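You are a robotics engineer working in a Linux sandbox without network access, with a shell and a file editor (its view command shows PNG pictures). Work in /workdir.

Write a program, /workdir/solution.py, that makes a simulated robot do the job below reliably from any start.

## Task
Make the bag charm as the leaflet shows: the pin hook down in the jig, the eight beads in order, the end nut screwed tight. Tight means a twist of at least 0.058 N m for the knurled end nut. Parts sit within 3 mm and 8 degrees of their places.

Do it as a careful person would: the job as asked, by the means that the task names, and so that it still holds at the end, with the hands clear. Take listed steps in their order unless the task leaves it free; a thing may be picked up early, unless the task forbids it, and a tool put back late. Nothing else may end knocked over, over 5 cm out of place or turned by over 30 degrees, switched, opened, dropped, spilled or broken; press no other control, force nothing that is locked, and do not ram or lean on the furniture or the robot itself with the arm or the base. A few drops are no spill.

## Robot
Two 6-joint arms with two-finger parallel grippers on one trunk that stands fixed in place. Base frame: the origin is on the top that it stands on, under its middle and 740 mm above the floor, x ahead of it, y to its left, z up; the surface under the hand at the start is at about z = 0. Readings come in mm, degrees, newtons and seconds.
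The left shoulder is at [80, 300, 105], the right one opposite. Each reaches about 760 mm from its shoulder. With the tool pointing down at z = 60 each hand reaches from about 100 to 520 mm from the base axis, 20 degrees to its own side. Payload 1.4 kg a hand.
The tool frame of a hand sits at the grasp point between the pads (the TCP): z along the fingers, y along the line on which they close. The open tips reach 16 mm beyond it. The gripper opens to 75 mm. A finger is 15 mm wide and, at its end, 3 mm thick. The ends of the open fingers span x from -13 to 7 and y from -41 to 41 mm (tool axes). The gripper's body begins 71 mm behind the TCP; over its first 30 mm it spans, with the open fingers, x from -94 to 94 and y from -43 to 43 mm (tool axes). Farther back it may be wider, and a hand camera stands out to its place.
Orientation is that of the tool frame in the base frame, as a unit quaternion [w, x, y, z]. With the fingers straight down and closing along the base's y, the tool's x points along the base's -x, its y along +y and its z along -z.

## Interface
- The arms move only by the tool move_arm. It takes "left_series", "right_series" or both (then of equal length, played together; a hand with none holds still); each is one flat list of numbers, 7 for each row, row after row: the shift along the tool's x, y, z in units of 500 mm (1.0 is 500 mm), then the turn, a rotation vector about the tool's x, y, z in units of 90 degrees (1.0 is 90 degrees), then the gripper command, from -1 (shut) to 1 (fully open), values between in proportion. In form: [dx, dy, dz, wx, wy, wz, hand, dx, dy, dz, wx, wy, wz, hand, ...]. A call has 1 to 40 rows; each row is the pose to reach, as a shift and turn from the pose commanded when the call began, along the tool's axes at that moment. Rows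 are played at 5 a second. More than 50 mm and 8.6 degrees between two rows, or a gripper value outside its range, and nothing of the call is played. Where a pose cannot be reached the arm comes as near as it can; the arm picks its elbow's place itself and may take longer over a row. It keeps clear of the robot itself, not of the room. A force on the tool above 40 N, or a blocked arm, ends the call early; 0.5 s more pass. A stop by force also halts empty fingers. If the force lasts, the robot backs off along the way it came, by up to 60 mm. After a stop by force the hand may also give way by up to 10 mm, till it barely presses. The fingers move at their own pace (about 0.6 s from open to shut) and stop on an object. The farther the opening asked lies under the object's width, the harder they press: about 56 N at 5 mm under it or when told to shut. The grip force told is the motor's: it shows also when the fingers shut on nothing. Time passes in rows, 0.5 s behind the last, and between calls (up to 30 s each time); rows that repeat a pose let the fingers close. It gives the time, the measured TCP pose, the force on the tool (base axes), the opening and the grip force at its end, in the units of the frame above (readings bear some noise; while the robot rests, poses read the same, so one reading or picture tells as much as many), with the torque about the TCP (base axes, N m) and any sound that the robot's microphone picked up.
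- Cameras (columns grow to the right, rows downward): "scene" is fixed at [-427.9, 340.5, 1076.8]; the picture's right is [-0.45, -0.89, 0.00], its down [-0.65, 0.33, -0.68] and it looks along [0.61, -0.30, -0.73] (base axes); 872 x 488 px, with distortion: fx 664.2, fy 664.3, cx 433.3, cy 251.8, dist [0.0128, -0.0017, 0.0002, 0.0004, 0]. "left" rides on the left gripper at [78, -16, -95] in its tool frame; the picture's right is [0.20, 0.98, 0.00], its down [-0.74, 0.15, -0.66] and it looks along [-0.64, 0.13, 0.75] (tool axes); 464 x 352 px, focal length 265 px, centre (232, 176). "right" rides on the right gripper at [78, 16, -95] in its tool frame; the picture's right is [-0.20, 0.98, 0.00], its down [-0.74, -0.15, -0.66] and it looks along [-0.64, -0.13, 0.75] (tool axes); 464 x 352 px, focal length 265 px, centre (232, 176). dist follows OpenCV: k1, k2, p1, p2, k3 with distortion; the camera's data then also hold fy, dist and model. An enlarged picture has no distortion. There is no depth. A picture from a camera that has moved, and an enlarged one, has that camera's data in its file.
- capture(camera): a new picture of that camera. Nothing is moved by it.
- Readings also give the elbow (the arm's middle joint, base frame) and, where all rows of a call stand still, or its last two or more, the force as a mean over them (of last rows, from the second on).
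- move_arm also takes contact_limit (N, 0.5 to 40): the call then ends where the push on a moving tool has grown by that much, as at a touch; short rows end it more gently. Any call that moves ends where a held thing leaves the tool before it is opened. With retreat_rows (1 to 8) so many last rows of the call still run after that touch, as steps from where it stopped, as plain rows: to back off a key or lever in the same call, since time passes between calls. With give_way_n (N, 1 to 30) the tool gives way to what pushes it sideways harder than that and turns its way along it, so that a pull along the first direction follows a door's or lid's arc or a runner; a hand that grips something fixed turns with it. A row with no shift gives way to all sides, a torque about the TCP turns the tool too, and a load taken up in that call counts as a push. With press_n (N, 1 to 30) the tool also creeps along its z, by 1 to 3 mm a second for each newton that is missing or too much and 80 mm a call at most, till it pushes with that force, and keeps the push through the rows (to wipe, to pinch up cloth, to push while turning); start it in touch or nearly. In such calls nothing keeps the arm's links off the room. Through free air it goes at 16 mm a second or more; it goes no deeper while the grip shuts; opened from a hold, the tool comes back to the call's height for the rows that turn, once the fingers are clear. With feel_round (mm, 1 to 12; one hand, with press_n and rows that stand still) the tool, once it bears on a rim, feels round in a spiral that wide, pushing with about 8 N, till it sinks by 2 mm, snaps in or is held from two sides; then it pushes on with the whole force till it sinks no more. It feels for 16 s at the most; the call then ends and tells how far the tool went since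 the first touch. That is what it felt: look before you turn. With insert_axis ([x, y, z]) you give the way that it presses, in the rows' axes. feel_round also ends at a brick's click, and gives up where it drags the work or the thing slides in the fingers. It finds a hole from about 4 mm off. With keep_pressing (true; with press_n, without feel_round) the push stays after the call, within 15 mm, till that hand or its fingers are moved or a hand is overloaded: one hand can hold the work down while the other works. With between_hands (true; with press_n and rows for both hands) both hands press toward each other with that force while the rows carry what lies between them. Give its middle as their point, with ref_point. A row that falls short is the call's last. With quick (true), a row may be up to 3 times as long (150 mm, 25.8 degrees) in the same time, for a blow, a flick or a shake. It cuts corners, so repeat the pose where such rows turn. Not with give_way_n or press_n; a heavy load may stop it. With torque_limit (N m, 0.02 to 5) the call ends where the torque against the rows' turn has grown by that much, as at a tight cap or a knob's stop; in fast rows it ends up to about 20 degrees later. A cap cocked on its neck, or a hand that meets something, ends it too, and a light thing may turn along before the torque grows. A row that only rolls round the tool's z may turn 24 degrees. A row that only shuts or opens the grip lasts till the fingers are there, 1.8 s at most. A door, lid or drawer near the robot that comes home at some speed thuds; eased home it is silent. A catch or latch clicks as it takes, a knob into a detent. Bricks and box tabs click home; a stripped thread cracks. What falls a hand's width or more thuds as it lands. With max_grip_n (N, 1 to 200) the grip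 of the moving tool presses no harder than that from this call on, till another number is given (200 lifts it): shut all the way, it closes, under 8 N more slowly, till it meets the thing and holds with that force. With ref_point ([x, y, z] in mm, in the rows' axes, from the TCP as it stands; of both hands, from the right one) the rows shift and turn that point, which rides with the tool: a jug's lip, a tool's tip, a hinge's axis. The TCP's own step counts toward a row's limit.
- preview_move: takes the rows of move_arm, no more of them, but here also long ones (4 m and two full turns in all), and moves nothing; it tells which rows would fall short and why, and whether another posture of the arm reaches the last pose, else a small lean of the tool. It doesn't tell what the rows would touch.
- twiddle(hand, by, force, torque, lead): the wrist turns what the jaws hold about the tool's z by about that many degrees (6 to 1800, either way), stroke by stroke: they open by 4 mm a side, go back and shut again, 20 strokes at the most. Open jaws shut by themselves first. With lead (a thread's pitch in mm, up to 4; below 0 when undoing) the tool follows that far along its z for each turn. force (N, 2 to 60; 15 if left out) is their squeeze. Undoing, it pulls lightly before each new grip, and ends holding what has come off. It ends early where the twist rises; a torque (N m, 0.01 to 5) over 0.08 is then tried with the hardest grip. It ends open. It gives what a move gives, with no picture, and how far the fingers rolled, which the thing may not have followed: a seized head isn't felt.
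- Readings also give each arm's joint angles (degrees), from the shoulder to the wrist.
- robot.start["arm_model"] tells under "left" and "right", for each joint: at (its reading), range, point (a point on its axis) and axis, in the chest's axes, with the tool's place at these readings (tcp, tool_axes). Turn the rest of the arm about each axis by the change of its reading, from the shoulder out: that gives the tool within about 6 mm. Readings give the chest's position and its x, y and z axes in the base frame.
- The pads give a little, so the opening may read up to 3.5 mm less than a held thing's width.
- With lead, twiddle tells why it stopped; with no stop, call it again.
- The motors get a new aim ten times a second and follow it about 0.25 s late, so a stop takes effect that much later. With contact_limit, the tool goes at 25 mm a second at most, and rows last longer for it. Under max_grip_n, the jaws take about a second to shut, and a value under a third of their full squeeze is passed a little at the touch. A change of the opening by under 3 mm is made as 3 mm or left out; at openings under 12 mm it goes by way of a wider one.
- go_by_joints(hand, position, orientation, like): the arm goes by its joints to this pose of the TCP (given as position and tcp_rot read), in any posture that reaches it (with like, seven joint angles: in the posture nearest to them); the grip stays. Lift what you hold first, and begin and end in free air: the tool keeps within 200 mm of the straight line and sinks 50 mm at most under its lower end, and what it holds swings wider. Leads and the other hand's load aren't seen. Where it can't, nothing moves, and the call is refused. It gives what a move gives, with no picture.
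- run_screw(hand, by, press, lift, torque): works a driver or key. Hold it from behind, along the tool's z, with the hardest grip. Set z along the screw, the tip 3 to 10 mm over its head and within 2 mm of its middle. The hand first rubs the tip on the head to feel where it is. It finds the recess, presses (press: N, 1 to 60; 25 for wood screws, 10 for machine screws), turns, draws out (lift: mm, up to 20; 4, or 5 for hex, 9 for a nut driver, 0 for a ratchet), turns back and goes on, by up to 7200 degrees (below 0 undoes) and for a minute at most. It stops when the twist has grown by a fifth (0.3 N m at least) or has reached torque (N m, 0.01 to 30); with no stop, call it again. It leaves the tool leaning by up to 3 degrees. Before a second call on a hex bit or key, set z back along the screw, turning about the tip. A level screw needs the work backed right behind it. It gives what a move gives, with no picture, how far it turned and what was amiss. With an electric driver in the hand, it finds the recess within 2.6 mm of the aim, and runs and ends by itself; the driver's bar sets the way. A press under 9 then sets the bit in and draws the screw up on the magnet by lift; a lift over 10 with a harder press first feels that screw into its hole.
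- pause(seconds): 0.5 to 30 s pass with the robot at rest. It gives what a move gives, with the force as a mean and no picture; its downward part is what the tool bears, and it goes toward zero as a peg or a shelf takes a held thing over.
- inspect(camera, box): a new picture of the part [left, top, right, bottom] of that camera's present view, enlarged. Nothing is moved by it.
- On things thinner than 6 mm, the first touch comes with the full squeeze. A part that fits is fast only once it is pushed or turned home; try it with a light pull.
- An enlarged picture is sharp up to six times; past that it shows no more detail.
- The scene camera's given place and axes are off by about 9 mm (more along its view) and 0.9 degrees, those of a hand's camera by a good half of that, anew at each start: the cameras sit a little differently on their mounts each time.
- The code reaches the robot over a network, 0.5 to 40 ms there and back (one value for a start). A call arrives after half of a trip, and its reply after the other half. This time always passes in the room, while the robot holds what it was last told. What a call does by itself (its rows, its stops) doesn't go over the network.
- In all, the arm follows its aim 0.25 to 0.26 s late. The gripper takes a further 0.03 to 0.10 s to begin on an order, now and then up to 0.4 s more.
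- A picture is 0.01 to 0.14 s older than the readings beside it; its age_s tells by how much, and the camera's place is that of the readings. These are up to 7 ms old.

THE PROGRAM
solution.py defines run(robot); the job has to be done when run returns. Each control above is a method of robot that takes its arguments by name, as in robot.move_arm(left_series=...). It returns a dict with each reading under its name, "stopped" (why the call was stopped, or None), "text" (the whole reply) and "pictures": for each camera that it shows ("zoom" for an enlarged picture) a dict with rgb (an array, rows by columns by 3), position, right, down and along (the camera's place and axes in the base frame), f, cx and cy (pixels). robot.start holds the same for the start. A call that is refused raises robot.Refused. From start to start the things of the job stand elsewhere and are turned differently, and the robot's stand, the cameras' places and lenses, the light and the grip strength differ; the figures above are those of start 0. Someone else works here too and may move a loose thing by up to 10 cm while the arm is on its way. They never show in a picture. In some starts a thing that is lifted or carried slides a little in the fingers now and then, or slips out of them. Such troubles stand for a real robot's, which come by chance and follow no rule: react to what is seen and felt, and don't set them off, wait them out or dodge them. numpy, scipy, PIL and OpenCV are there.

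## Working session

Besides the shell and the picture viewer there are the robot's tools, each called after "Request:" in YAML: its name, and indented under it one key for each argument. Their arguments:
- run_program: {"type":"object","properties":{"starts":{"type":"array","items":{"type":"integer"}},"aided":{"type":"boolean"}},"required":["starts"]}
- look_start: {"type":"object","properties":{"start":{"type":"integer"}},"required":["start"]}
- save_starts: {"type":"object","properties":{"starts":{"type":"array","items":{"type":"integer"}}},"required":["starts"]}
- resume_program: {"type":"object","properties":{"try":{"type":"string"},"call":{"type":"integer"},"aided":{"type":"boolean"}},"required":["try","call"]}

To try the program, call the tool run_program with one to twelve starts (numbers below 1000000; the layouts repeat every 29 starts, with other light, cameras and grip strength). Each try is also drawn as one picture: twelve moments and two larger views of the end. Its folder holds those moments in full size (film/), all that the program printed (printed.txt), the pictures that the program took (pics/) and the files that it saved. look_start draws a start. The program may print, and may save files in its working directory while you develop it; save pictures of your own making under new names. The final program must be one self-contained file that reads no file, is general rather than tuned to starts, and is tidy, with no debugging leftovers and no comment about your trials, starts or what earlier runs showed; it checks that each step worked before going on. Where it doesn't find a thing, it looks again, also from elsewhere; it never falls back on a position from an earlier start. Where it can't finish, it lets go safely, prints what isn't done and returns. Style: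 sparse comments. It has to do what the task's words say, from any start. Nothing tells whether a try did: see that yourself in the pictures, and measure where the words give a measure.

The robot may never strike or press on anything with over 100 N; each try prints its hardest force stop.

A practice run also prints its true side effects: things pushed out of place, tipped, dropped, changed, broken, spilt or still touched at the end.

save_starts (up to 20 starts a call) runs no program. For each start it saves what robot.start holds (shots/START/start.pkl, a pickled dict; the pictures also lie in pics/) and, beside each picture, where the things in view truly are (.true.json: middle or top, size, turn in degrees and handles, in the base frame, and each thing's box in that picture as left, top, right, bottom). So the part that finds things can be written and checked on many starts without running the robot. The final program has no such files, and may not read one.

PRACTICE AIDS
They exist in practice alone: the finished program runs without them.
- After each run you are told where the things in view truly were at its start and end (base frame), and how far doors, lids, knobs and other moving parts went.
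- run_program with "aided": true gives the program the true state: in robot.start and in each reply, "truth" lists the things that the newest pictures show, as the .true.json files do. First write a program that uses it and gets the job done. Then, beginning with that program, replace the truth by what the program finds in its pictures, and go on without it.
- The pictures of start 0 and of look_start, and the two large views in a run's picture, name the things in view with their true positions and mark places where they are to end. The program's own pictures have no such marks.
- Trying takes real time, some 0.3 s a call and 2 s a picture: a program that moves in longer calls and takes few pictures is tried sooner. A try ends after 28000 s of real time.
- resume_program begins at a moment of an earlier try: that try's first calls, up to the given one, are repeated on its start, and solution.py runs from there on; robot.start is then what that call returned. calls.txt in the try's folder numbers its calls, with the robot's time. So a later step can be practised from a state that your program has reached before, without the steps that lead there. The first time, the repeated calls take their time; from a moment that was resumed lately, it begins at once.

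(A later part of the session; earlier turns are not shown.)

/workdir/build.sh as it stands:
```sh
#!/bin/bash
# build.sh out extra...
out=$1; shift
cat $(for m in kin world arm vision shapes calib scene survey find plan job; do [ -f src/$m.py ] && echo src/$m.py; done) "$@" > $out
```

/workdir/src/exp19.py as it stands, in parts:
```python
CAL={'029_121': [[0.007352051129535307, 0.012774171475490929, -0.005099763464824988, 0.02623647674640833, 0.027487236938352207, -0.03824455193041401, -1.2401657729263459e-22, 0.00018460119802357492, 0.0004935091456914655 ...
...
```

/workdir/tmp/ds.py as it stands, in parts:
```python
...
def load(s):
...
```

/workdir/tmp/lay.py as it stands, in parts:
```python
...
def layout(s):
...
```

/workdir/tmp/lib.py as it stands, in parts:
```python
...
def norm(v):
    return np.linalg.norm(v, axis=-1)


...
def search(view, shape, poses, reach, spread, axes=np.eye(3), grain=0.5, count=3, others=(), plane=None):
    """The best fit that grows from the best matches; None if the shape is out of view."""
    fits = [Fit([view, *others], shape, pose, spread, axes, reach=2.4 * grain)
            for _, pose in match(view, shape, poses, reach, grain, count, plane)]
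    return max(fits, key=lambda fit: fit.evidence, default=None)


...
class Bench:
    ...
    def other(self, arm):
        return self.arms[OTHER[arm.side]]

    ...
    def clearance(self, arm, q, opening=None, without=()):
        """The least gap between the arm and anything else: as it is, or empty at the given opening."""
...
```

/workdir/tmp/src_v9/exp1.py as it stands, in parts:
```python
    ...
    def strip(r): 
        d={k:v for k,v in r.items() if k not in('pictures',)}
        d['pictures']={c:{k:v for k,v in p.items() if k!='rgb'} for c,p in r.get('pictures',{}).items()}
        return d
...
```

```bash
cd /workdir && cat src/kin.py src/world.py src/arm.py
```

```text
"""Makes the beaded bag charm: pin into the jig, eight beads in order, end nut tight.

Lengths are in mm and angles in radians, unless a name or a call says degrees.
"""
import itertools
import re

import cv2
import numpy as np
from scipy import ndimage
from scipy.optimize import least_squares
from scipy.spatial.transform import Rotation

SIDE = {"left": 1, "right": -1}
OTHER = {"left": "right", "right": "left"}
DOWN = np.diag([-1.0, 1.0, -1.0])
X, Y, UP = np.eye(3)
DEG = np.pi / 180


class Trouble(Exception):
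    """A step did not work."""


# ---------------------------------------------------------------- geometry

def spin(axis, angle):
    angle = np.asarray(angle, float)
    i, j = (axis + 1) % 3, (axis + 2) % 3
    R = np.zeros(angle.shape + (3, 3))
    R[..., axis, axis] = 1
    R[..., i, i] = R[..., j, j] = np.cos(angle)
    R[..., j, i] = np.sin(angle)
    R[..., i, j] = -np.sin(angle)
    return R


def norm(v):
    return np.linalg.norm(v, axis=-1)


def unit(v):
    v = np.asarray(v, float)
    return v / np.maximum(norm(v), 1e-9)[..., None]


def turn(vector):
    return Rotation.from_rotvec(vector).as_matrix()


def rotvec(R):
    return Rotation.from_matrix(R).as_rotvec()


def across(v, direction):
    return v - (v @ direction) * direction


def meeting_point(eyes, rays):
    flat = [np.eye(3) - np.outer(ray, ray) for ray in rays]
    return np.linalg.solve(sum(flat), sum(P @ eye for P, eye in zip(flat, eyes)))


def wrap(angle, period=2 * np.pi):
    return (angle + period / 2) % period - period / 2


def bearing(v):
    return np.arctan2(v[..., 1], v[..., 0])


def angle_between(a, b):
    return np.arccos(np.clip(np.sum(unit(a) * unit(b), -1), -1, 1))


def axes_along(z):
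    """The least turn that brings the vertical to z."""
    axis = np.cross(UP, z)
    return turn((unit(axis) if norm(axis) > 1e-9 else X) * angle_between(UP, z))


def orient(heading, tilt):
    """Tool axes: the closing line level, the fingers leaning ahead by tilt."""
    return spin(2, heading) @ spin(1, -np.asarray(tilt)) @ DOWN


def grid(*ranges):
    return [g.ravel() for g in np.meshgrid(*ranges, indexing="ij")]


# -------------------------------------------------------------- kinematics

UPPER_ARM = np.array([0, 0, 264.0])
FOREARM = np.array([245.0, 0, 60])
WRIST = np.array([0, 0, -74.0])
HAND = np.array([-44, 0, -166.3])


def shoulder(side):
    return np.array([60.0, 300.0 * SIDE[side], 105.0])


def chain(side, q):
    """Shoulder, elbow, wrist, wrist centre and TCP, and the tool's axes."""
    q = np.moveaxis(np.asarray(q, float), -1, 0)
    R = spin(2, q[0])
    points = [shoulder(side) + R @ (20 * X)]
    for pitch, link in ((q[1], UPPER_ARM), (q[2] - np.pi / 2, FOREARM), (q[3] - np.pi / 2, WRIST)):
        R = R @ spin(1, pitch)
        points.append(points[-1] + R @ link)
    R = R @ spin(0, -q[4]) @ spin(2, -q[5])
    points.append(points[-1] + R @ HAND)
    return np.stack(points, -2), R @ DOWN


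def fk(side, q):
    points, R = chain(side, q)
    return points[..., 4, :], R


def ik(side, p, R):
    """Joint angles for a pose, and their least distance from a limit in degrees."""
    R = R @ DOWN
    c = p - R @ HAND - shoulder(side)
    yaw = bearing(c)
    M = spin(2, -yaw) @ R
    pitch = np.arctan2(M[..., 0, 2], M[..., 2, 2])
    x = norm(c[..., :2]) - 20 - WRIST[2] * np.sin(pitch)
    z = c[..., 2] - WRIST[2] * np.cos(pitch)
    upper, fore = norm(UPPER_ARM), norm(FOREARM)
    stretch = (x * x + z * z - upper ** 2 - fore ** 2) / (2 * upper * fore)
    bend = np.arccos(np.clip(stretch, -1, 1))
    lean = np.arctan2(x, z) - np.arctan2(fore * np.sin(bend), upper + fore * np.cos(bend))
    elbow = bend + np.arctan2(FOREARM[2], FOREARM[0])
    q = np.stack([yaw, lean, elbow, pitch + np.pi - lean - elbow,
                  np.arcsin(np.clip(M[..., 1, 2], -1, 1)), -np.arctan2(M[..., 1, 0], M[..., 1, 1])], -1)
    return q, joint_room(q)


def joint_room(q):
    low, high = np.array([[-148, -88, 24, -88, -88, -118], [148, 118, 175, 88, 88, 118]])
    return np.minimum(q / DEG - low, high - q / DEG).min(-1)


def gravity_load(side, q):
    """Rough torque of the arm's weight about each joint, in N m."""
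    points, R = chain(side, q)
    q = np.asarray(q)
    across = spin(2, q[..., 0]) @ Y
    wrist_axis = -spin(2, q[..., 0]) @ spin(1, q[..., 1:4].sum(-1) - np.pi) @ X
    axes = [across, across, across, wrist_axis, R[..., 2]]
    P = np.moveaxis(points, -2, 0)
    masses = [(1.4, (P[0] + P[1]) / 2), (1.0, (P[1] + P[2]) / 2), (0.45, (P[2] + P[3]) / 2),
              (0.4, P[3] + R @ [0, 0, 20]), (0.6, P[3] + R @ [8, 0, 90])]
    load = [sum(m * np.sum(np.cross(c - P[min(j, 3)], -UP) * axes[j], -1) for m, c in masses[j:])
            for j in range(5)]
    return 9.81e-3 * np.stack([0 * load[0]] + load, -1)


# --------------------------------------------------------------- obstacles

LEAFLET_WIDTH, LEAFLET_LENGTH, LEAFLET_LEAN = 420.0, 297.0, 27 * DEG
# the camera mast and the arms' feet, as rods with a radius
POSTS = [(0 * UP, 44 * UP, 48), (0 * UP, np.array([-90.0, 0, 700]), 36)]
POSTS += [(shoulder(side) * [1, 1, 0], shoulder(side), 48) for side in SIDE]


def hand_spheres(side, opening):
    """The gripper as rows of x, y, z and radius in the tool's axes."""
    finger = [(14.4, (-3.5, 0.5, 4.4), 1.6), (10, (-7, -1, 4.6), 1.9), (5, (-11.5, -3.5, 4.6), 2.2),
              (-1, (-16, -6, 4.3), 2.6), (-8, (-20, -8, 3.5), 3.5), (-17, (-23, -10, 2), 6),
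              (-30, (-30, -15, 0), 9), (-48, (-44, -23, -2), 13), (-64, (-84, -63, -33, -3), 13)]
    rows = [(x, s * (opening / 2 + r), z, r) for z, xs, r in finger for x in xs for s in (-1, 1)]
    rows += [(x, y, -86, 19) for x in (-77, -55, -33, -11) for y in (-26, 0, 26)]
    rows += [(-44, 0, -120, 34), (-44, 0, -166, 42), (85, -17 * SIDE[side], -104, 17),
             (50, -11 * SIDE[side], -110, 11), (15, -7 * SIDE[side], -115, 11)]
    return np.array(rows, float)


def arm_spheres(points, R, hand):
    """Centres and radii of spheres that cover an arm: the hand's, those of the wrist's motor, and ten on the links."""
    upper, fore, wrist = np.moveaxis(np.diff(points[..., :4, None, :], axis=-3), -3, 0)
    outward = unit(np.cross(wrist, np.cross(upper, fore)))
    centres = [points[..., 4:, :] + hand[:, :3] @ np.swapaxes(R, -1, -2),
               points[..., 3:4, :] + np.array([[42], [72]]) * outward - 0.05 * wrist]
    radii = [hand[:, 3], [34, 34]]
    for link, shares, radius in ((2, (0, 0.5), 44), (1, (0, 0.2, 0.4, 0.6, 0.8), 44), (0, (0.3, 0.55, 0.8), 38)):
        a, b = points[..., link:link + 1, :], points[..., link + 1:link + 2, :]
        centres.append(a + np.array(shares)[:, None] * (b - a))
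        radii.append([radius] * len(shares))
    return np.concatenate(centres, -2), np.concatenate(radii)


def to_box(points, centre, yaw, half):
    d = np.abs((points - centre) @ spin(2, yaw)) - half
    return norm(np.maximum(d, 0)) + np.minimum(d.max(-1), 0)


def to_rod(points, a, b, radius):
    along = np.clip((points - a) @ (b - a) / max((b - a) @ (b - a), 1e-9), 0, 1)
    return norm(points - a - along[..., None] * (b - a)) - radius


def to_feet(points, plate=20.0):
    plates = [to_box(points, shoulder(side) * [1, 1, 0], 0.0, np.array([37, 102, plate])) for side in SIDE]
    return np.min(plates + [to_rod(points, *post) for post in POSTS], 0)


def to_leaflet(points, foot, yaw):
    """The leaflet's lower edge runs along its x through foot; it leans back toward its y."""
    x, y, z = np.moveaxis((points - foot) @ spin(2, yaw), -1, 0)
    d = np.stack([z * np.sin(LEAFLET_LEAN) - y * np.cos(LEAFLET_LEAN), np.abs(x) - LEAFLET_WIDTH / 2,
                  z - LEAFLET_LENGTH * np.cos(LEAFLET_LEAN)], -1)
    return norm(np.maximum(d, 0)) + np.minimum(d.max(-1), 0)


def find_path(start, goal, clearance, margin):
    """Joint-space corners of a short way that keeps the margin, except near its ends; None if there is none."""
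    ends = clearance(np.array([start, goal])) - 1.0
    low, high = np.array([[-140, -68, 35, -80, -70, -100], [140, 100, 166, 80, 70, 100]]) * DEG

    def free_share(a, b):
        q = np.linspace(a, b, int(np.abs(b - a).sum() / ((3 if ends.min() > 9 else 1.5) * DEG)) + 2)
        away = np.maximum(np.abs(q[:, None] - [start, goal]).max(2) - DEG, 0)
        return max(np.cumprod(clearance(q) >= np.minimum(margin, (ends + 140 * away).min(1))).sum() - 1, 0) / (len(q) - 1)

    def raised(q, by):
        return np.clip(q + by * np.array([0, -1.0, 0.2, 0.3, 0, 0]), low, high)

    def grow(tree, target):
        """Extends the nearest of the tree's ways toward the target; tells whether it got there."""
        way = min(tree, key=lambda way: norm(way[-1] - target))
        share = free_share(way[-1], target)
        if share == 1 or share * norm(target - way[-1]) > 4 * DEG:
            tree.append(way + [target if share == 1 else way[-1] + 0.8 * share * (target - way[-1])])
        return share == 1

    def shortened(path):
        far = next((i for i in range(len(path) - 1, 1, -1) if free_share(path[0], path[i]) == 1), 1)
        return path[:1] + (shortened(path[far:]) if far + 1 < len(path) else path[-1:])

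    ways = [[]]
    for by in np.array([6, 12, 20, 30, 45]) * DEG:
        ways += [[raised((start + goal) / 2, by)], [raised(start, by), raised(goal, by)]]
    for path in ([start, *vias, goal] for vias in ways):
        if all(free_share(a, b) == 1 for a, b in zip(path, path[1:])):
            return path
    rng, trees = np.random.default_rng(0), ([[start]], [[goal]])
    for attempt in range(300):
        tree, other = trees[::-1] if attempt % 2 else trees
        size, spread = len(tree), rng.uniform(5, 30) * DEG
        grow(tree, raised(tree[rng.integers(size)][-1] + rng.normal(0, spread, 6), spread / 2))
        if len(tree) > size and grow(other, tree[-1][-1]):
            return shortened(trees[0][-1] + trees[1][-1][-2::-1])
    return None


# -------------------------------------------------------------------- arms

def picture_axes(picture):
    axes = np.array([picture["right"], picture["down"], picture["along"]], float).T
    return Rotation.from_matrix(axes).as_matrix()


class Arm:
    """One arm with its camera. Joint angles are the motors'; poses are true ones, by the calibration."""

    # joint offsets, sag per N m, camera shift and turn, shift and tilt of the arm's foot, wrist play
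    USUAL = np.r_[np.array([0, 0.4, 0, 0, 0, 0, 0, 0.03, 0.08, 0.2, 0.6, 0]) * DEG, np.zeros(6), 2.7, 0, 0,
                  np.array([0, -0.9, 0.3]) * DEG]
    SPREAD = np.r_[np.array([1, 0.7, 0.7, 2.8, 1.8, 3, 0.001, 0.06, 0.1, 0.4, 0.6, 0.3]) * DEG, 3.5, 3.5, 9.0,
                   [0.5 * DEG] * 3, 3.5, 3.0, 3.0, np.array([0.35, 0.4, 0.2]) * DEG]

    def __init__(self, robot, side):
        self.robot, self.side = robot, side
        self.errors = self.USUAL.copy()
        self.reading = robot.start
        self.aim = self.read_pose()
        self.grip, self.load, self.refused = self.opening, np.zeros((0, 4)), []
        picture = robot.start["pictures"][side]
        p, R = self.aim
        self.mount = R.T @ (picture["position"] - p), R.T @ picture_axes(picture)

    @property
    def opening(self):
        return self.reading[self.side + "_opening"]

    def read_pose(self):
        w, *xyz = self.reading[self.side + "_tcp_rot"]
        return np.array(self.reading[self.side + "_position"]), Rotation.from_quat(xyz + [w]).as_matrix()

    @property
    def joints(self):
        return ik(self.side, *self.read_pose())[0]

    @property
    def aimed_joints(self):
        return ik(self.side, *self.aim)[0]

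    @property
    def pose(self):
        return self.pose_at(self.joints)

    @property
    def aimed_pose(self):
        return self.pose_at(self.aimed_joints)

    def joint_error(self, q, errors):
        load = gravity_load(self.side, q)
        return errors[:6] + errors[6:12] * load + np.eye(6)[4] * errors[23] * np.tanh(load / 0.1)

    def foot(self, errors):
        place, tilt = shoulder(self.side) * [1, 1, 0], turn([*errors[21:23], 0])
        return place + errors[18:21] + 235 * errors[3] * X - tilt @ place, tilt

    def links(self, q, errors=None):
        errors = self.errors if errors is None else errors
        points, R = chain(self.side, q + self.joint_error(q, errors))
        shift, tilt = self.foot(errors)
        return shift + points @ tilt.T, tilt @ R

    def pose_at(self, q, errors=None):
        points, R = self.links(q, errors)
        return points[..., 4, :], R

    def reach(self, p, R):
        """Joint angles for a pose, and the room that the motors have left there in degrees."""
        shift, tilt = self.foot(self.errors)
        bent, room = ik(self.side, (p - shift) @ tilt, tilt.T @ R)
        q = bent - self.joint_error(bent - self.joint_error(bent - self.errors[:6], self.errors), self.errors)
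        return q, np.minimum(joint_room(q), room + 3)

    def spheres(self, q, opening):
        return arm_spheres(*self.links(q), np.r_[hand_spheres(self.side, opening), self.load])

    def camera_in_tool(self, errors=None):
        errors = self.errors if errors is None else errors
        return self.mount[0] + self.mount[1] @ errors[12:15], self.mount[1] @ turn(errors[15:18])

    def camera_pose(self, q, errors=None):
        p, R = self.pose_at(q, errors)
        shift, axes = self.camera_in_tool(errors)
        return p + R @ shift, R @ axes

    def picture_joints(self, picture):
        R = picture_axes(picture) @ self.mount[1].T
        return ik(self.side, picture["position"] - R @ self.mount[0], R)[0]

    def rows(self, joints, grip):
        (p, R), (points, axes) = self.aim, fk(self.side, joints)
        rows = np.c_[(points - p) @ R / 500, rotvec(R.T @ axes) / (np.pi / 2),
                     np.full(len(joints), np.clip(grip / 37.5 - 1, -1, 1))]
        return {self.side + "_series": rows.ravel().tolist()}

    def may_pass(self, joints, grip, vias=()):
        """Whether the robot's own guard lets the arm take all of these joint angles, coming by way of the vias."""
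        corners = [self.aimed_joints, *vias, joints[0]]
        lead = np.concatenate([np.linspace(a, b, 30 // (len(vias) + 1)) for a, b in zip(corners, corners[1:])])
        text = self.robot.preview_move(**self.rows(np.r_[lead, joints], grip))["text"]
        short = re.search(r"fall short: row ([\d, ]+)", text)
        return not short or int(short[1].split(",")[-1]) <= len(lead)

    def play(self, joints, grip=None, **options):
        """Plays joint angles as rows."""
        self.grip = self.grip if grip is None else grip
        for first in range(0, len(joints), 40):
            part = joints[first:first + 40]
            self.reading = self.robot.move_arm(**self.rows(part, self.grip), **options)
            self.aim, why, text = fk(self.side, part[-1]), self.reading["stopped"], self.reading["text"]
            if why or (self.strayed(2.5) and "out of reach" in text):
                self.refused.append(part[-1])
                self.aim = self.read_pose()
                raise Trouble(why or "the arm did not get to a pose")
        if self.strayed(12):    # it may still be swinging
            self.reading = {**self.robot.pause(seconds=1.0), "text": text}

    def strayed(self, by):
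        p, R = self.read_pose()
        return norm(p - self.aim[0]) + 150 * norm(rotvec(R.T @ self.aim[1])) > by

    def pace(self, joints, step):
        """Rows along a finely sampled way: even steps, eased at both ends."""
        points, axes = fk(self.side, joints)
        turns = norm(rotvec(np.swapaxes(axes[:-1], 1, 2) @ axes[1:]))
        cost = np.maximum(norm(np.diff(points, axis=0)) / step, turns / min(7.5 * DEG, step * 0.5 * DEG))
        cost = np.r_[0, np.cumsum(cost + 1e-9)]
        count = int(np.ceil(cost[-1])) + 1
        speed = np.ones(count)
        speed[[0, -1]] = 0.5
        at = np.cumsum(speed) / speed.sum() * cost[-1]
        return np.stack([np.interp(at, cost, j) for j in joints.T], 1)

    def follow(self, corners, step):
        corners = [self.aimed_joints] + list(corners)
        fine = np.concatenate([np.linspace(a, b, 40) for a, b in zip(corners, corners[1:])])
        self.play(self.pace(fine, step))
        if self.strayed(10):
            self.aim = self.read_pose()

    def way_to(self, p, R):
        """The joint angles along a straight way of the aim; None if it leaves the arm's reach."""
        p0, R0 = self.aimed_pose
        share = np.linspace(0, 1, 30)[:, None]
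        joints, room = self.reach(p0 + share * (p - p0), R0 @ turn(share * rotvec(R0.T @ R)))
        return None if room.min() < min(0, room[0] - 0.5) else joints

    def line(self, p, R, step=12.0):
        joints = self.way_to(p, R)
        if joints is None:
            raise Trouble("a pose is out of reach")
        self.play(self.pace(joints, step))

    def shift(self, by, swing=(0, 0, 0), step=12.0):
        p, R = self.aimed_pose
        self.line(p + by, turn(swing) @ R, step)

    def may_shift(self, by):
        p, R = self.aimed_pose
        joints = self.way_to(p + by, R)
        return joints is not None and self.may_pass(joints[2::3], self.grip)

    def back_off(self, by):
        """Draws the hand back along its fingers, or as nearly so as the joints and the robot's guard allow."""
        R = self.aimed_pose[1]
        for length, slant in itertools.product((by, by / 2), (0, 0.4, -0.4, 1, -1, 2.5)):
            way = length * unit(slant * np.sign(R[2, 0]) * R[:, 0] - R[:, 2])
            if way[2] > -1 and self.may_shift(way):
                return self.shift(way)

    def go(self, p, R, tolerance=0.7, tries=3, step=12.0):
        """Moves straight until the pose that is read is the given one."""
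        start = self.aimed_pose
        for _ in range(tries):
            self.shift(p - self.pose[0], rotvec(R @ self.pose[1].T), step)
            if self.strayed(30) or "leant on" in self.reading["text"]:
                self.refused.append(self.aimed_joints)
                self.line(*start)
                raise Trouble("the arm is blocked")
            if norm(p - self.pose[0]) < tolerance:
                return

    def set_grip(self, opening, **options):
        self.play(np.array([self.aimed_joints] * 2), opening, **options)

    def twist(self, count):
        """The torque on the tool about the vertical, as a mean of so many readings."""
        readings = [self.reading] + [self.robot.pause(seconds=0.5) for _ in range(count - 1)]
        return np.mean([reading[self.side + "_torque"][2] for reading in readings])
```

```bash
cd /workdir && cat src/dev.py; cat tmp/ds.py | tail -40; cat tmp/t23.py
```

```text
# ---- development helpers
import pickle, time, traceback, base64, zlib, sys, os
np.set_printoptions(precision=2, suppress=True, linewidth=200)
LOG = []
OUT = open('out.txt', 'w', buffering=1)
T0 = time.time()
CALLS = [0]
def say(*a): print('%4.0f c%d' % (time.time() - T0, CALLS[0]), *a, file=OUT)
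def caller(skip=('make_view', 'logged_view', 'zoom', 'close_up', 'capture', '<listcomp>', '<genexpr>', 'caller')):
    f = sys._getframe(1)
    while f.f_code.co_name in skip: f = f.f_back
    return f.f_code.co_name
_make_view = Bench.make_view
def logged_view(self, camera, picture):
    v = _make_view(self, camera, picture); tag = caller()
    v.entry = dict(tag=tag, side=v.camera.side, png=cv2.imencode('.jpg' if tag == 'gather_views' else '.png', v.rgb)[1], f=v.f, centre=v.centre, joints=v.joints, table=v.table, call=CALLS[0],
                   hands=[(a.side, q, o) for a, q, o in v.hands], marks={}, n=len(LOG))
    LOG.append(v.entry); return v
Bench.make_view = logged_view
def mark(views, shape, fit):
    for v in views:
        if hasattr(v, 'entry'):
            uv = seen_edges(v, shape, fit.pose)[1]; old = v.entry['marks'].get(id(shape))
            if old is None or len(views) > 1 or fit.evidence >= old[2]: v.entry['marks'][id(shape)] = (uv.astype(np.float32), fit.score, fit.evidence if len(views) == 1 else 1e9)
_fit = Fit.__init__
def logged_fit(self, views, shape, *a, **k):
    _fit(self, views, shape, *a, **k); mark(views, shape, self)
Fit.__init__ = logged_fit
def state(b):
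    return dict(errors=[c.errors for c in b.cameras], leaflet=b.leaflet, doubt=b.leaflet_doubt, boards=b.boards, jig=b.jig, rest=b.rest, more=dict(clutter=b.clutter, tight=b.tight), tables=b.tables,
                parts=[(p.kind.name, p.p, p.R) for p in b.parts], flags=[{k: v for k, v in vars(p).items() if k not in ('kind', 'p', 'R')} for p in b.parts],
                pin=None if b.pin is None else b.pin.pose, pinflags=None if b.pin is None else {k: v for k, v in vars(b.pin).items() if k not in ('kind', 'p', 'R')},
                arms={s: (a.aim, a.grip, a.reading and {k: v for k, v in a.reading.items() if k not in ('pictures', 'truth')}) for s, a in b.arms.items()}, call=CALLS[0])
POINTS = []
def checkpoint(b, name): POINTS.append((name, pickle.loads(pickle.dumps(state(b))))); say('checkpoint', name)
def dump(b, **k):
    pickle.dump(dict(log=LOG, start={k: v for k, v in b.robot.start.items() if k != 'truth'}, state=state(b), points=POINTS, **k), open('log.pkl', 'wb'))
TRUTH = []
class Proxy:
    def __init__(self, robot, start=None):
        self.real, self.start, self.Refused = robot, start or robot.start, robot.Refused
    def __getattr__(self, name):
        def call(**k):
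            CALLS[0] += 1
            r = getattr(self.real, name)(**k)
            if r.get('truth'): TRUTH[:] = r['truth']
            odd = [l for l in r.get('text', '').split('\n') if l.strip() and not l.startswith(('time', 'left_', 'right_', 'chest', 'left joints', 'right joints'))]
            if odd and name not in ('inspect', 'capture', 'preview_move'):
                say('   TEXT', name, ' | '.join(odd)[:500])
                if 'left_position' in r and ('reach' in r['text'] or 'leant' in r['text']): say('     AT', [(s, r[s + '_position'], r[s + '_tcp_rot']) for s in SIDE])
            return r
        return call
def brief(x):
    if isinstance(x, Part): return '%s@%s z%s' % (x.kind.name if x.kind else 'pin', x.p.round(1), x.R[:, 2].round(2))
    if isinstance(x, Kind): return x.name
    if isinstance(x, Arm): return x.side
    if isinstance(x, Fit): return 'fit(%s z%s s%.2f e%.0f sh%.2f)' % (x.p.round(1), x.R[:, 2].round(2), x.score, x.evidence, x.shown)
    if isinstance(x, View): return 'v%d' % x.entry['n'] if hasattr(x, 'entry') else 'view'
    if isinstance(x, np.ndarray): return str(x.round(2)) if x.size < 8 else 'arr'
    if isinstance(x, (str, bool, int, type(None))): return str(x)
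    if isinstance(x, float): return '%.2f' % x
    if isinstance(x, (list, tuple)): return '(' + ','.join(map(brief, x[:4])) + ')' if len(x) < 5 else '[%d]' % len(x)
    if type(x).__name__ == 'Grasp': return 'grasp(%s hp%s axis%s open%.0f)' % (x.arm.side, x.p.round(1), x.R[:, 2].round(2), x.opening)
    return ''
DEPTH = [0]
def trace_calls(*names):
    def wrap_(fn):
        def traced(*a, **k):
            DEPTH[0] += 1; pad = ' ' * DEPTH[0]; head = fn.__name__ + '(' + ' '.join(filter(None, map(brief, a))) + ')'
            try: r = fn(*a, **k); say(pad + head, '->', brief(r)); return r
            except Trouble as e: say(pad + head, 'TROUBLE', e); raise
            except Exception as e: say(pad + head, 'TROUBLE BUG', traceback.format_exc()[-900:]); raise
            finally: DEPTH[0] -= 1
        return traced
    for n in names:
        if '.' in n: c, m = n.split('.'); setattr(globals()[c], m, wrap_(getattr(globals()[c], m)))
        else: globals()[n] = wrap_(globals()[n])
STRAYS = []
_play = Arm.play
def logged_play(self, joints, *a, **k):
    why = _play(self, joints, *a, **k); p, R = self.read_pose()
    off, ang = norm(p - self.aim[0]), norm(rotvec(R.T @ self.aim[1])) / DEG
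    if (off > 8 or ang > 2.5) and STRAYS.append(0) is None and len(STRAYS) < 12: say('   STRAYED %s %.1f mm %.1f deg rows %d' % (self.side, off, ang, len(joints)), self.joints / DEG, self.aimed_joints / DEG)
    return why
Arm.play = logged_play
def restore(b, S):
    for c, e in zip(b.cameras, S['errors']): c.errors = e
    b.leaflet, b.leaflet_doubt, b.boards, b.jig, b.rest, b.tables = [S[k] for k in ('leaflet', 'doubt', 'boards', 'jig', 'rest', 'tables')]
    b.parts = [Part(KINDS[k], (p, R)) for k, p, R in S['parts']]
    for p, f in zip(b.parts, S['flags']): vars(p).update(f)
    b.pin = None if S['pin'] is None else Pin(S['pin'])
    if b.pin: vars(b.pin).update(S['pinflags'])
    for s, a in b.arms.items(): a.aim, a.grip, a.reading = S['arms'][s]
    vars(b).update(S.get('more', {}))
def dev_bench(robot):
    if 'RESUME' not in globals(): return Bench(Proxy(robot))
    D = pickle.loads(zlib.decompress(base64.b64decode(RESUME)))
    for p in D['start']['pictures'].values(): p['rgb'] = np.zeros(p['rgb'], np.uint8)
    b = Bench(Proxy(robot, D['start'])); restore(b, D['state']); CALLS[0] = D['state']['call']
    for a in b.arms.values():
        a.reading = robot.start if 'left_position' in robot.start else a.reading
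        if a.strayed(6): a.aim = a.read_pose()
    return b
    for k,m in beads: m.level=rest_level(k,m.state[2]-2); m.doubt=.5
    adjust(b.cameras,S,b.tips)
    for v in V: v.update()
    return S
def cal(s):
    b,V=load(s); C=pickle.load(open(f'/workdir/tmp/cal{s}.pkl','rb'))
    for c,e in zip(b.cameras,C['errors']): c.errors=e
    for v in V: v.update()
    return b,V,C
def load2(run):
    D=pickle.load(open(glob.glob(f'/workdir/runs/{run}')[0]+'/log.pkl','rb')); S=D['state']
    b=Bench(types.SimpleNamespace(start=D['start'])); cams={c.side:c for c in b.cameras}; V=[]
    for c,e in zip(b.cameras,S['errors']): c.errors=e
    b.leaflet,b.leaflet_doubt,b.boards,b.jig,b.rest,b.tables=[S[k] for k in('leaflet','doubt','boards','jig','rest','tables')]
    b.parts=[Part(KINDS[k],(p,R)) for k,p,R in S['parts']]
    for e in D['log']:
        v=View.__new__(View); v.camera=cams[e['side']]; v.table=e['table']; v.rgb=cv2.imdecode(e['png'],1); v.f=e['f']; v.centre=e['centre']; v.size=np.array(v.rgb.shape[1::-1]); v.joints=e['joints']; v.fields={}
        v.hands=[(cams[s],q,o) for s,q,o in e['hands']]; v.update(); v.e=e; v.tag=e['tag']; V.append(v)
    b.D=D
    return b,V
def bgr(v): return v.rgb[...,::-1].copy()
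def restore(b,S):
    for c,e in zip(b.cameras,S['errors']): c.errors=e
    b.leaflet,b.leaflet_doubt,b.boards,b.jig,b.rest,b.tables=[S[k] for k in('leaflet','doubt','boards','jig','rest','tables')]
    b.parts=[Part(KINDS[k],(p,R)) for k,p,R in S['parts']]
    for p,f in zip(b.parts,S['flags']): vars(p).update(f)
    b.pin=None if S['pin'] is None else Pin(S['pin'])
    if b.pin: vars(b.pin).update(S['pinflags'])
    for s,a in b.arms.items(): a.aim,a.grip,a.reading=S['arms'][s]
    vars(b).update(S.get('more',{}))
def load3(run,point=None):
    D=pickle.load(open(glob.glob('/workdir/runs/'+run.replace('_','_start'))[0]+'/log.pkl','rb'))
    b=Bench(types.SimpleNamespace(start=D['start'])); cams={c.side:c for c in b.cameras}; V=[]
    restore(b,D['state'] if point is None else [s for n,s in D['points'] if n==point][-1])
    for e in D['log']:
        v=View.__new__(View); v.camera=cams[e['side']]; v.table=e['table']; v.rgb=cv2.imdecode(e['png'],1); v.f=e['f']; v.centre=e['centre']; v.size=np.array(v.rgb.shape[1::-1]); v.joints=e['joints']; v.fields={}
        v.hands=[(cams[s],q,o) for s,q,o in e['hands']]; v.update(); v.e=e; v.tag=e['tag']; V.append(v)
    b.D=D
    return b,V
def wides(V): return [v for v in V if v.tag=='scene_tiles'][:9]+[v for v in V if v.tag=='look_round' and v.f<300]
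from lay import *
NP=[0]
def mp(self,j,g): NP[0]+=1; return True
Arm.may_pass=mp
def tell(g):
    if g is None: return 'NONE'
    p,R=g.tool(*g.part.pose); 
    z=g.p[2] if g.part.kind is not PIN else -g.p@g.R[:,2]
    return '%s t%.0f/%.0f z%.0f o%.0f'%(g.arm.side[0],np.degrees(np.arctan2(-R[2,0],-R[2,2])),np.degrees(np.arcsin(R[2,1])),z,g.opening-g.width)
for s in map(int,sys.argv[1:]):
    b,T=layout(s); t=time.time(); out=[]
    def do(part,goal):
        g=plan(b,part,goal)
        if g is None:
            G=onto_table(b,part)
            for b.daring in (0,12,24,40):
                g=plan(b,part,G,True); r=g and G(g)
                if g: break
            out.append("daring %d"%b.daring); b.daring=0
            out.append('%s STAGE %s -> %s'%(part.kind.name,tell(g),r and (r[1][:,2],r[3])))
            if part.kind is PIN and r:
                way=r[1][:,2]; b.pin=Pin(lying_pin(r[3]+60*way-4.5*UP,unit(way*[1,1,0]),np.pi/2)); out.append('then '+tell(plan(b,b.pin,goal)))
        else: r=goal(g); out.append('%s %s'%(part.kind.name[:2],tell(g))+' d%.0f'%(r[3][2]-seat))
    seat=33.5; do(b.pin,into_jig(b)); t1=time.time()-t
    b.pin=Pin((b.jig[0]+JIG_TOP*UP,b.jig[1])); top=COLLAR
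    for n in ORDER+['nut']:
        k=KINDS[n]; c=[p for p in b.parts if p.kind is k and not p.placed]; part=c[0] if c else None
        seat=33.5+top+k.height/2
        if part: do(part,onto_thread(b,b.pin.at(top+NUT_RESTS+5.5)) if k is NUT else onto_pin(b,k,top+k.height/2+2))
        else: part=Part(k,(0,0)); b.parts.append(part)
        part.p,part.R,part.placed=b.pin.at(top+k.height/2),b.pin.R,True; top+=k.height
    print(s,'%.0f/%.0fs'%(t1,time.time()-t),' | '.join(out),flush=True)
```

```bash
cd /workdir && export OMP_NUM_THREADS=1 OPENBLAS_NUM_THREADS=1 && ./build.sh tmp/lib.py && cd tmp && (timeout 500 python t23.py 0 11 24 > o_a.txt 2>&1 &) ; cd /workdir/tmp && cat > t70.py <<'E'
import pickle,re,numpy as np
from lay import *
M=pickle.load(open('../runs/051_start237/map.pkl','rb'))
b,T=layout(5)
import ast
src=open('../src/exp19.py').read(); CAL=ast.literal_eval(src.split('\n')[0][4:])
gold=min([p for p in b.parts if p.kind.name=='gold'],key=lambda p:norm(p.p-[126,272,4]))
print(gold.p)
for run in CAL:
  for side,e in zip(('left','right'),CAL[run]):
    arm=b.arms[side]; arm.errors=np.array(e)
    keys=[k for k in M if k[:2]==(run,side)]
    if not keys: continue
    print(run,side,len(keys))
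    hs=sorted({k[2] for k in keys}); ts=sorted({k[3] for k in keys})
    print('     '+' '.join('%9d'%t for t in ts))
    for h in hs:
        row=[]
        for t in ts:
            if (run,side,h,t) not in M: row.append(' '*9); continue
            q,room,text=M[run,side,h,t]
            short=re.search(r"fall short: row ([\d, ]+)", text)
            rows=[int(x) for x in short[1].split(',') if x.strip()] if short else []
            ok=''.join('x' if r in rows else 'o' for r in (31,32,33))
            b.daring=40
            c=b.clearance(arm,q,19,[gold,b.other(arm)]).min()
            row.append('%s%3d%3d'%(ok,max(c,-99),min(room.min(),99)))
        if any('ooo' in r for r in row): print('%4d '%h+' '.join(row))
E
python t70.py
```

```text
Traceback (most recent call last):
  File "/workdir/tmp/t70.py", line 4, in <module>
    b,T=layout(5)
        ~~~~~~^^^
  File "/workdir/tmp/lay.py", line 17, in layout
    b.leaflet=find_leaflet([b.make_view(b.scene,start['pictures']['scene'])])[0]; b.leaflet_doubt=15
              ~~~~~~~~~~~~^^^^^^^^^^^^^^^^^^^^^^^^^^^^^^^^^^^^^^^^^^^^^^^^^^^
TypeError: find_leaflet() missing 1 required positional argument: 'masks'
```

```bash
cd /workdir/tmp && export OMP_NUM_THREADS=1 OPENBLAS_NUM_THREADS=1 && sed -i "s/b.leaflet=find_leaflet(\[b.make_view(b.scene,start\['pictures'\]\['scene'\])\])\[0\]; b.leaflet_doubt=15/b.note_leaflet([b.make_view(b.scene,start['pictures']['scene'])],15)/" lay.py && (timeout 500 python t23.py 0 11 24 > o_a.txt 2>&1 &) ; cd /workdir/tmp; python t70.py; sleep 100; cat o_a.txt
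```

```text
[126. 272.   5.]
029_121 left 393
           -50       -45       -40       -35       -30       -25       -20       -15       -10        -5         0         5        10        15        20        25
 -40 ooo-37  5 oox-18  7 oxx -3  8 oxx  1 10 oxx  1 11 xxx -8 12 xxx-29 13 xxx-64 13 xxx-93 13 xxx-99 13 xxx-99 13 xxx-99 12 xxx-99 11 xxx-99  9 xxx-98  7          
 -30 ooo-23  5 oox-13  7 oox -3  8 oxx  1 10 oxx  1 11 xxx -6 12 xxx-26 13 xxx-62 13 xxx-93 14 xxx-99 13 xxx-99 13 xxx-99 12 xxx-99 11 xxx-99 10 xxx-99  8 xxx-99  4
 -20 ooo-23  5 oox-13  7 oox -3  8 oxx  1 10 oxx  1 11 xxx -3 12 xxx-15 13 xxx-49 13 xxx-76 14 xxx-92 13 xxx-92 13 xxx-94 12 xxx-99 11 xxx-99 10 xxx-99  8 xxx-99  4
 -10 ooo-23  5 ooo-13  7 oox -3  8 oxx  1 10 oxx  1 11 oxx  0 12 xxx -8 13 xxx-27 13 xxx-48 13 xxx-58 13 xxx-56 13 xxx-63 12 xxx-73 11 xxx-68  9 xxx-69  7          
   0 ooo-23  6 ooo-13  7 oox -3  9 oox  1 10 oxx  1 11 oxx  1 12 oxx -2 13 oxx -8 13 oxx-14 13 oxx-18 13 xxx-15 13 xxx-26 12 xxx-29 10 xxx-32  9 xxx-71  5          
  10 ooo-23  6 ooo-13  8 ooo -3  9 oox  1 10 oox  1 11 oxx  1 12 oxx  1 13 oxx  0 13 oxx -3 13 xxx -4 13 xxx -4 12 xxx -7 11 xxx-17 10 xxx-52  8 xxx-94  4          
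  20 ooo-23  7 ooo-13  8 ooo -3 10 ooo  1 11 ooo  1 12 oox  1 12 oox  1 13 oox  1 13 xxx  1 13 xxx  1 12 xxx -3 12 xxx-12 11 xxx-50  9 xxx-90  7 xxx-99  2          
  30 ooo-23  8 ooo-13  9 ooo -3 10 ooo  0 11 ooo  1 12 ooo  1 12 oxx  1 12 xxx  1 12 xxx  1 12 xxx -2 12 xxx-18 11 xxx-47 10 xxx-83  8 xxx-99  5                    
  40 ooo-31  9 ooo-30 10 ooo-29 11 oxx-27 12 oxx-25 12 oxx-23 12 xxx-20 12 xxx-18 12 xxx-16 11 xxx-35 11 xxx-55 10 xxx-81  9 xxx-99  7 xxx-99  4                    
029_121 right 64
           -50       -45       -40       -35       -30        25        30        35        40        45        50
 -40           ooo-13  2 ooo -3  3 oxx  1  3 xxx  1  3                                                            
045_208 left 395
           -50       -45       -40       -35       -30       -25       -20       -15       -10        -5         0         5        10        15        20        25
 -40 ooo-37  5 oox-18  7 oxx -3  9 oxx  1 10 oxx  1 11 xxx -8 12 xxx-32 13 xxx-67 13 xxx-96 14 xxx-99 14 xxx-99 13 xxx-99 12 xxx-99 11 xxx-99  9 xxx-99  7          
 -30 ooo-23  5 oox-13  7 oxx -3  8 oxx  1 10 oxx  1 11 xxx -6 12 xxx-29 13 xxx-65 13 xxx-95 14 xxx-99 14 xxx-99 13 xxx-99 12 xxx-99 11 xxx-99 10 xxx-99  8 xxx-99  5
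 -20 ooo-23  5 oox-13  7 oox -3  8 oxx  1 10 oxx  1 11 xxx -3 12 xxx-17 13 xxx-50 13 xxx-76 14 xxx-91 14 xxx-90 13 xxx-95 12 xxx-99 11 xxx-99 10 xxx-99  8 xxx-99  3
 -10 ooo-23  5 ooo-13  7 oox -3  9 oxx  1 10 oxx  1 11 oxx  0 12 xxx -8 13 xxx-28 13 xxx-47 14 xxx-56 13 xxx-52 13 xxx-62 12 xxx-71 11 xxx-64  9 xxx-68  7          
   0 ooo-23  6 ooo-13  7 oox -3  9 oxx  1 10 oxx  1 11 oxx  1 12 oxx -2 13 oxx -8 13 oxx-13 13 oxx-16 13 xxx-15 13 xxx-24 12 xxx-26 11 xxx-34  9 xxx-73  5          
  10 ooo-23  7 ooo-13  8 ooo -3  9 oox  1 11 oox  1 12 oxx  1 12 oxx  1 13 oxx  0 13 oxx -3 13 xxx -4 13 xxx -4 12 xxx -7 11 xxx-17 10 xxx-55  8 xxx-97  4          
  20 ooo-23  7 ooo-13  9 ooo -3 10 ooo  1 11 ooo  1 12 ooo  1 12 oox  1 13 oxx  1 13 xxx  1 13 xxx  1 12 xxx -3 12 xxx-16 11 xxx-53  9 xxx-93  7 xxx-99  2          
  30 ooo-23  8 ooo-13  9 ooo -4 11 ooo -2 11 ooo -1 12 ooo  0 12 oxx  1 13 xxx  1 12 xxx  1 12 xxx -3 12 xxx-23 11 xxx-51 10 xxx-87  8 xxx-99  5 xxx-99  2          
  40 ooo-34  9 ooo-33 10 ooo-31 11 oxx-30 12 oxx-28 12 xxx-26 12 xxx-24 12 xxx-21 12 xxx-21 12 xxx-40 11 xxx-59 10 xxx-85  9 xxx-99  7 xxx-99  4                    
045_208 right 65
           -50       -45       -40       -35       -30        25        30        35        40        45        50
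 -40 ooo-23  2 ooo-13  3 ooo -3  3 oxx  1  3 xxx  1  3                                                            
 140                                                                                           oox -1 15 ooo -6 24
046_237 left 396
           -50       -45       -40       -35       -30       -25       -20       -15       -10        -5         0         5        10        15        20        25
 -40 ooo-37  5 oox-18  7 oxx -3  8 oxx  1 10 oxx  1 11 xxx -8 12 xxx-32 13 xxx-67 13 xxx-96 14 xxx-99 14 xxx-99 13 xxx-99 12 xxx-99 11 xxx-99 10 xxx-99  7          
 -30 ooo-23  5 oox-13  7 oox -3  8 oxx  1 10 oxx  1 11 xxx -6 12 xxx-28 13 xxx-65 14 xxx-96 14 xxx-99 14 xxx-99 13 xxx-99 13 xxx-99 11 xxx-99 10 xxx-99  8 xxx-99  4
 -20 ooo-23  5 oox-13  7 oox -3  8 oxx  1 10 oxx  1 11 xxx -3 12 xxx-17 13 xxx-51 13 xxx-78 14 xxx-94 14 xxx-94 13 xxx-96 13 xxx-99 11 xxx-99 10 xxx-99  8 xxx-99  4
 -10 ooo-23  5 ooo-13  7 oox -3  8 oxx  1 10 oxx  1 11 oxx  0 12 xxx -8 13 xxx-28 13 xxx-49 14 xxx-59 14 xxx-56 13 xxx-64 12 xxx-74 11 xxx-68 10 xxx-70  7          
   0 ooo-23  6 ooo-13  7 oox -3  9 oox  1 10 oxx  1 11 oxx  1 12 oxx -2 13 oxx -8 13 oxx-14 14 oxx-18 13 xxx-15 13 xxx-26 12 xxx-29 11 xxx-31  9 xxx-70  5          
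  10 ooo-23  6 ooo-13  8 ooo -3  9 oox  1 10 oox  1 11 oxx  1 12 oxx  1 13 oxx  0 13 oxx -3 13 xxx -4 13 xxx -4 12 xxx -7 11 xxx-17 10 xxx-51  8 xxx-93  4          
  20 ooo-23  7 ooo-13  9 ooo -3 10 ooo  1 11 ooo  1 12 ooo  1 12 oox  1 13 oox  1 13 xxx  1 13 xxx  1 12 xxx -3 12 xxx-12 11 xxx-50  9 xxx-89  7 xxx-99  3          
  30 ooo-23  8 ooo-13  9 ooo -3 10 ooo  0 11 ooo  1 12 ooo  1 12 oxx  1 13 xxx  1 13 xxx  1 12 xxx -2 12 xxx-18 11 xxx-47 10 xxx-84  8 xxx-99  6 xxx-99  2          
  40 ooo-31  9 ooo-30 10 ooo-28 11 oxx-26 12 oxx-24 12 oxx-22 12 xxx-19 12 xxx-17 12 xxx-16 12 xxx-35 11 xxx-54 10 xxx-81  9 xxx-99  7 xxx-99  4                    
046_237 right 65
           -50       -45       -40       -35       -30        25        30        35        40        45        50
 -40 ooo-23  2 ooo-13  3 ooo -3  3 oxx  1  4 xxx  1  3                                                            
 140                                                                                           oox -1 15 ooo -6 25
0 32/57s daring 0 | pin STAGE r t-0/17 z34 o16 -> (array([0.5 , 0.87, 0.  ]), array([ 229.39, -444.94,    9.  ])) | then r t-30/-0 z42 o16 | go r t30/0 z14 o16 d50 | te r t35/0 z11 o16 d38 | wh r t30/0 z11 o16 d20 | or r t35/0 z11 o16 d2 | wh r t30/0 z11 o16 d2 | pu r t35/0 z11 o16 d2 | te r t30/0 z11 o16 d2 | go r t30/0 z14 o16 d2 | nu r t25/0 z11 o16 d2
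11 17/40s daring 0 | pin STAGE r t35/27 z43 o16 -> (array([ 0.,  1., -0.]), array([ 394.83, -300.96,    9.  ])) | then r t-20/-0 z39 o16 | go r t30/0 z14 o16 d50 | te r t35/0 z11 o16 d38 | wh r t45/0 z11 o16 d8 | daring 0 | orange STAGE l t50/-8 z12 o16 -> (array([0., 0., 1.]), array([256.6 , 162.34,  13.05])) | daring 0 | white STAGE r t49/0 z12 o16 -> (array([0.  , 0.07, 1.  ]), array([ 337.13, -140.  ,   10.84])) | pu l t45/0 z11 o16 d2 | te r t35/0 z11 o16 d2 | go r t2/0 z14 o16 d2 | nu r t30/0 z12 o16 d2
```

```bash
cd /workdir && grep -nE "gold|MISHAP|restage" runs/046_start237/out.txt | grep -vE "spot_held|measure|align|confirm" | cut -c1-190 | head -90; cat tmp/o_a.txt | tail -1
```

```text
7: 230 c168  hunt(gold [29] None 3) -> gold@[127.1 274.1   4.5] z[ 0. -0.  1.]
10: 286 c192 jig [281.75  99.79   0.05] 90.1000865886241 rest [ 427.34 -132.93   -0.  ] teal@[143.4 104.7   9.8] z[0. 0. 1.] purple@[127.3 205.9   8.4] z[0. 0. 1.] orange@[355.5  89.8  11.3]
23: 339 c215 MISHAP stand_pin the fingers did not shut on the pin part
65: 410 c263 STEP thread gold
66: 416 c265  examine(gold@[467.   83.9   4.4] z[0. 0. 1.]) -> True
67: 417 c265  plan(gold@[467.3  84.    4.5] z[0. 0. 1.]) -> grasp(left hp[ 1.4  0.  14.8] axis[-0.5   0.   -0.87] open34)
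69: 423 c269   refit(gold@[467.3  84.    4.5] z[0. 0. 1.] (v186)) -> None
71: 426 c273   refit(gold@[466.9  84.4   4.5] z[-0.  0.  1.] (v186,v187)) -> None
350: 846 c615 STEP thread gold
352: 851 c618  examine(gold@[127.1 274.1   4.5] z[ 0. -0.  1.]) -> True
353: 851 c618  plan(gold@[127.3 274.    4.5] z[ 0. -0.  1.]) -> None
354: 852 c618   handy_way(left [404.4  139.41   0.  ] gold@[127.3 274.    4.5] z[ 0. -0.  1.]) -> ([ 0.91 -0.42 -0.  ],1.00)
355: 852 c618   handy_way(right [155.77 -36.89   0.  ] gold@[127.3 274.    4.5] z[ 0. -0.  1.]) -> ([ 0.34  0.94 -0.  ],1.00)
356: 854 c618   plan(gold@[127.3 274.    4.5] z[ 0. -0.  1.]) -> None
359: 863 c620   plan(gold@[127.3 274.    4.5] z[ 0. -0.  1.]) -> None
364: 867 c623   plan(gold@[127.3 274.    4.5] z[ 0. -0.  1.]) -> None
373: 870 c629   plan(gold@[127.3 274.    4.5] z[ 0. -0.  1.]) -> None
376: 870 c629  restage(gold@[127.3 274.    4.5] z[ 0. -0.  1.]) TROUBLE the gold part cannot be reached
377: 870 c629 MISHAP thread the gold part cannot be reached
388: 876 c636 STEP thread gold
389: 878 c638  examine(gold@[127.3 274.    4.5] z[ 0. -0.  1.]) -> True
390: 878 c638  plan(gold@[128.2 272.7   4.5] z[0. 0. 1.]) -> None
391: 879 c638   handy_way(left [404.4  139.41   0.  ] gold@[128.2 272.7   4.5] z[0. 0. 1.]) -> ([ 0.91 -0.42 -0.  ],1.00)
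392: 879 c638   handy_way(right [155.77 -36.89   0.  ] gold@[128.2 272.7   4.5] z[0. 0. 1.]) -> ([ 0.34  0.94 -0.  ],1.00)
393: 880 c638   plan(gold@[128.2 272.7   4.5] z[0. 0. 1.]) -> None
396: 885 c639   plan(gold@[128.2 272.7   4.5] z[0. 0. 1.]) -> None
403: 889 c643   plan(gold@[128.2 272.7   4.5] z[0. 0. 1.]) -> None
421: 896 c658   plan(gold@[128.2 272.7   4.5] z[0. 0. 1.]) -> None
424: 896 c658  restage(gold@[128.2 272.7   4.5] z[0. 0. 1.]) TROUBLE the gold part cannot be reached
425: 896 c658 MISHAP thread the gold part cannot be reached
436: 902 c665 STEP thread gold
437: 904 c667  examine(gold@[128.2 272.7   4.5] z[0. 0. 1.]) -> True
438: 905 c667  plan(gold@[127.6 272.7   4.5] z[ 0. -0.  1.]) -> None
439: 905 c667   handy_way(left [404.4  139.41   0.  ] gold@[127.6 272.7   4.5] z[ 0. -0.  1.]) -> ([ 0.91 -0.42 -0.  ],1.00)
440: 905 c667   handy_way(right [155.77 -36.89   0.  ] gold@[127.6 272.7   4.5] z[ 0. -0.  1.]) -> ([ 0.34  0.94 -0.  ],1.00)
441: 907 c667   plan(gold@[127.6 272.7   4.5] z[ 0. -0.  1.]) -> None
444: 912 c668   plan(gold@[127.6 272.7   4.5] z[ 0. -0.  1.]) -> None
453: 916 c674   plan(gold@[127.6 272.7   4.5] z[ 0. -0.  1.]) -> None
469: 921 c687   plan(gold@[127.6 272.7   4.5] z[ 0. -0.  1.]) -> None
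472: 921 c687  restage(gold@[127.6 272.7   4.5] z[ 0. -0.  1.]) TROUBLE the gold part cannot be reached
473: 921 c687 MISHAP thread the gold part cannot be reached
484: 928 c694 STEP thread gold
485: 931 c696  examine(gold@[127.6 272.7   4.5] z[ 0. -0.  1.]) -> True
486: 931 c696  plan(gold@[126.3 272.8   4.5] z[ 0. -0.  1.]) -> None
487: 931 c696   handy_way(left [404.4  139.41   0.  ] gold@[126.3 272.8   4.5] z[ 0. -0.  1.]) -> ([ 0.91 -0.42 -0.  ],1.00)
488: 931 c696   handy_way(right [155.77 -36.89   0.  ] gold@[126.3 272.8   4.5] z[ 0. -0.  1.]) -> ([ 0.34  0.94 -0.  ],1.00)
489: 933 c696   plan(gold@[126.3 272.8   4.5] z[ 0. -0.  1.]) -> None
492: 937 c697   plan(gold@[126.3 272.8   4.5] z[ 0. -0.  1.]) -> None
497: 941 c699   plan(gold@[126.3 272.8   4.5] z[ 0. -0.  1.]) -> None
510: 945 c709   plan(gold@[126.3 272.8   4.5] z[ 0. -0.  1.]) -> None
513: 945 c709  restage(gold@[126.3 272.8   4.5] z[ 0. -0.  1.]) TROUBLE the gold part cannot be reached
514: 945 c709 MISHAP thread the gold part cannot be reached
525: 951 c716 STEP thread gold
526: 954 c718  examine(gold@[126.3 272.8   4.5] z[ 0. -0.  1.]) -> True
527: 955 c718  plan(gold@[126.7 274.3   4.5] z[ 0. -0.  1.]) -> None
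528: 955 c718   handy_way(left [404.4  139.41   0.  ] gold@[126.7 274.3   4.5] z[ 0. -0.  1.]) -> ([ 0.91 -0.42 -0.  ],1.00)
529: 955 c718   handy_way(right [155.77 -36.89   0.  ] gold@[126.7 274.3   4.5] z[ 0. -0.  1.]) -> ([ 0.34  0.94 -0.  ],1.00)
530: 957 c718   plan(gold@[126.7 274.3   4.5] z[ 0. -0.  1.]) -> None
533: 961 c719   plan(gold@[126.7 274.3   4.5] z[ 0. -0.  1.]) -> None
538: 965 c721   plan(gold@[126.7 274.3   4.5] z[ 0. -0.  1.]) -> None
547: 969 c727   plan(gold@[126.7 274.3   4.5] z[ 0. -0.  1.]) -> None
550: 969 c727  restage(gold@[126.7 274.3   4.5] z[ 0. -0.  1.]) TROUBLE the gold part cannot be reached
551: 969 c727 MISHAP thread the gold part cannot be reached
593:1003 c776 STEP thread gold
595:1008 c779  examine(gold@[126.7 274.3   4.5] z[ 0. -0.  1.]) -> True
596:1008 c779  plan(gold@[127.6 273.6   4.5] z[ 0. -0.  1.]) -> None
597:1008 c779   handy_way(left [404.4  139.41   0.  ] gold@[127.6 273.6   4.5] z[ 0. -0.  1.]) -> ([ 0.91 -0.42 -0.  ],1.00)
598:1008 c779   handy_way(right [155.77 -36.89   0.  ] gold@[127.6 273.6   4.5] z[ 0. -0.  1.]) -> ([ 0.34  0.94 -0.  ],1.00)
599:1010 c779   plan(gold@[127.6 273.6   4.5] z[ 0. -0.  1.]) -> None
602:1014 c780   plan(gold@[127.6 273.6   4.5] z[ 0. -0.  1.]) -> None
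608:1018 c783   plan(gold@[127.6 273.6   4.5] z[ 0. -0.  1.]) -> grasp(right hp[-1.5  0.  14. ] axis[ 0.57  0.   -0.82] open23)
609:1023 c786    refit(gold@[127.6 273.6   4.5] z[ 0. -0.  1.] (v329)) -> None
611:1025 c790    refit(gold@[127.4 272.4   4.5] z[ 0. -0.  1.] (v329,v330)) -> None
618:1038 c802  restage(gold@[127.6 273.6   4.5] z[ 0. -0.  1.]) -> None
619:1042 c805  examine(gold@[155.8 -36.9   6. ] z[-0.  0.  1.]) -> True
620:1046 c805  plan(gold@[153.4 -36.5   4.5] z[0. 0. 1.]) -> grasp(left hp[ 1.4  0.  14.8] axis[-0.57  0.   -0.82] open34)
622:1058 c809   refit(gold@[153.4 -36.5   4.5] z[0. 0. 1.] (v332)) -> None
624:1060 c813   refit(gold@[152.3 -36.8   4.5] z[0. 0. 1.] (v332,v333)) -> None
11 17/40s daring 0 | pin STAGE r t35/27 z43 o16 -> (array([ 0.,  1., -0.]), array([ 394.83, -300.96,    9.  ])) | then r t-20/-0 z39 o16 | go r t30/0 z14 o16 d50 | te r t35/0 z11 o16 d38 | wh r t45/0 z11 o16 d8 | daring 0 | orange STAGE l t50/-8 z12 o16 -> (array([0., 0., 1.]), array([256.6 , 162.34,  13.05])) | daring 0 | white STAGE r t49/0 z12 o16 -> (array([0.  , 0.07, 1.  ]), array([ 337.13, -140.  ,   10.84])) | pu l t45/0 z11 o16 d2 | te r t35/0 z11 o16 d2 | go r t2/0 z14 o16 d2 | nu r t30/0 z12 o16 d2
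```

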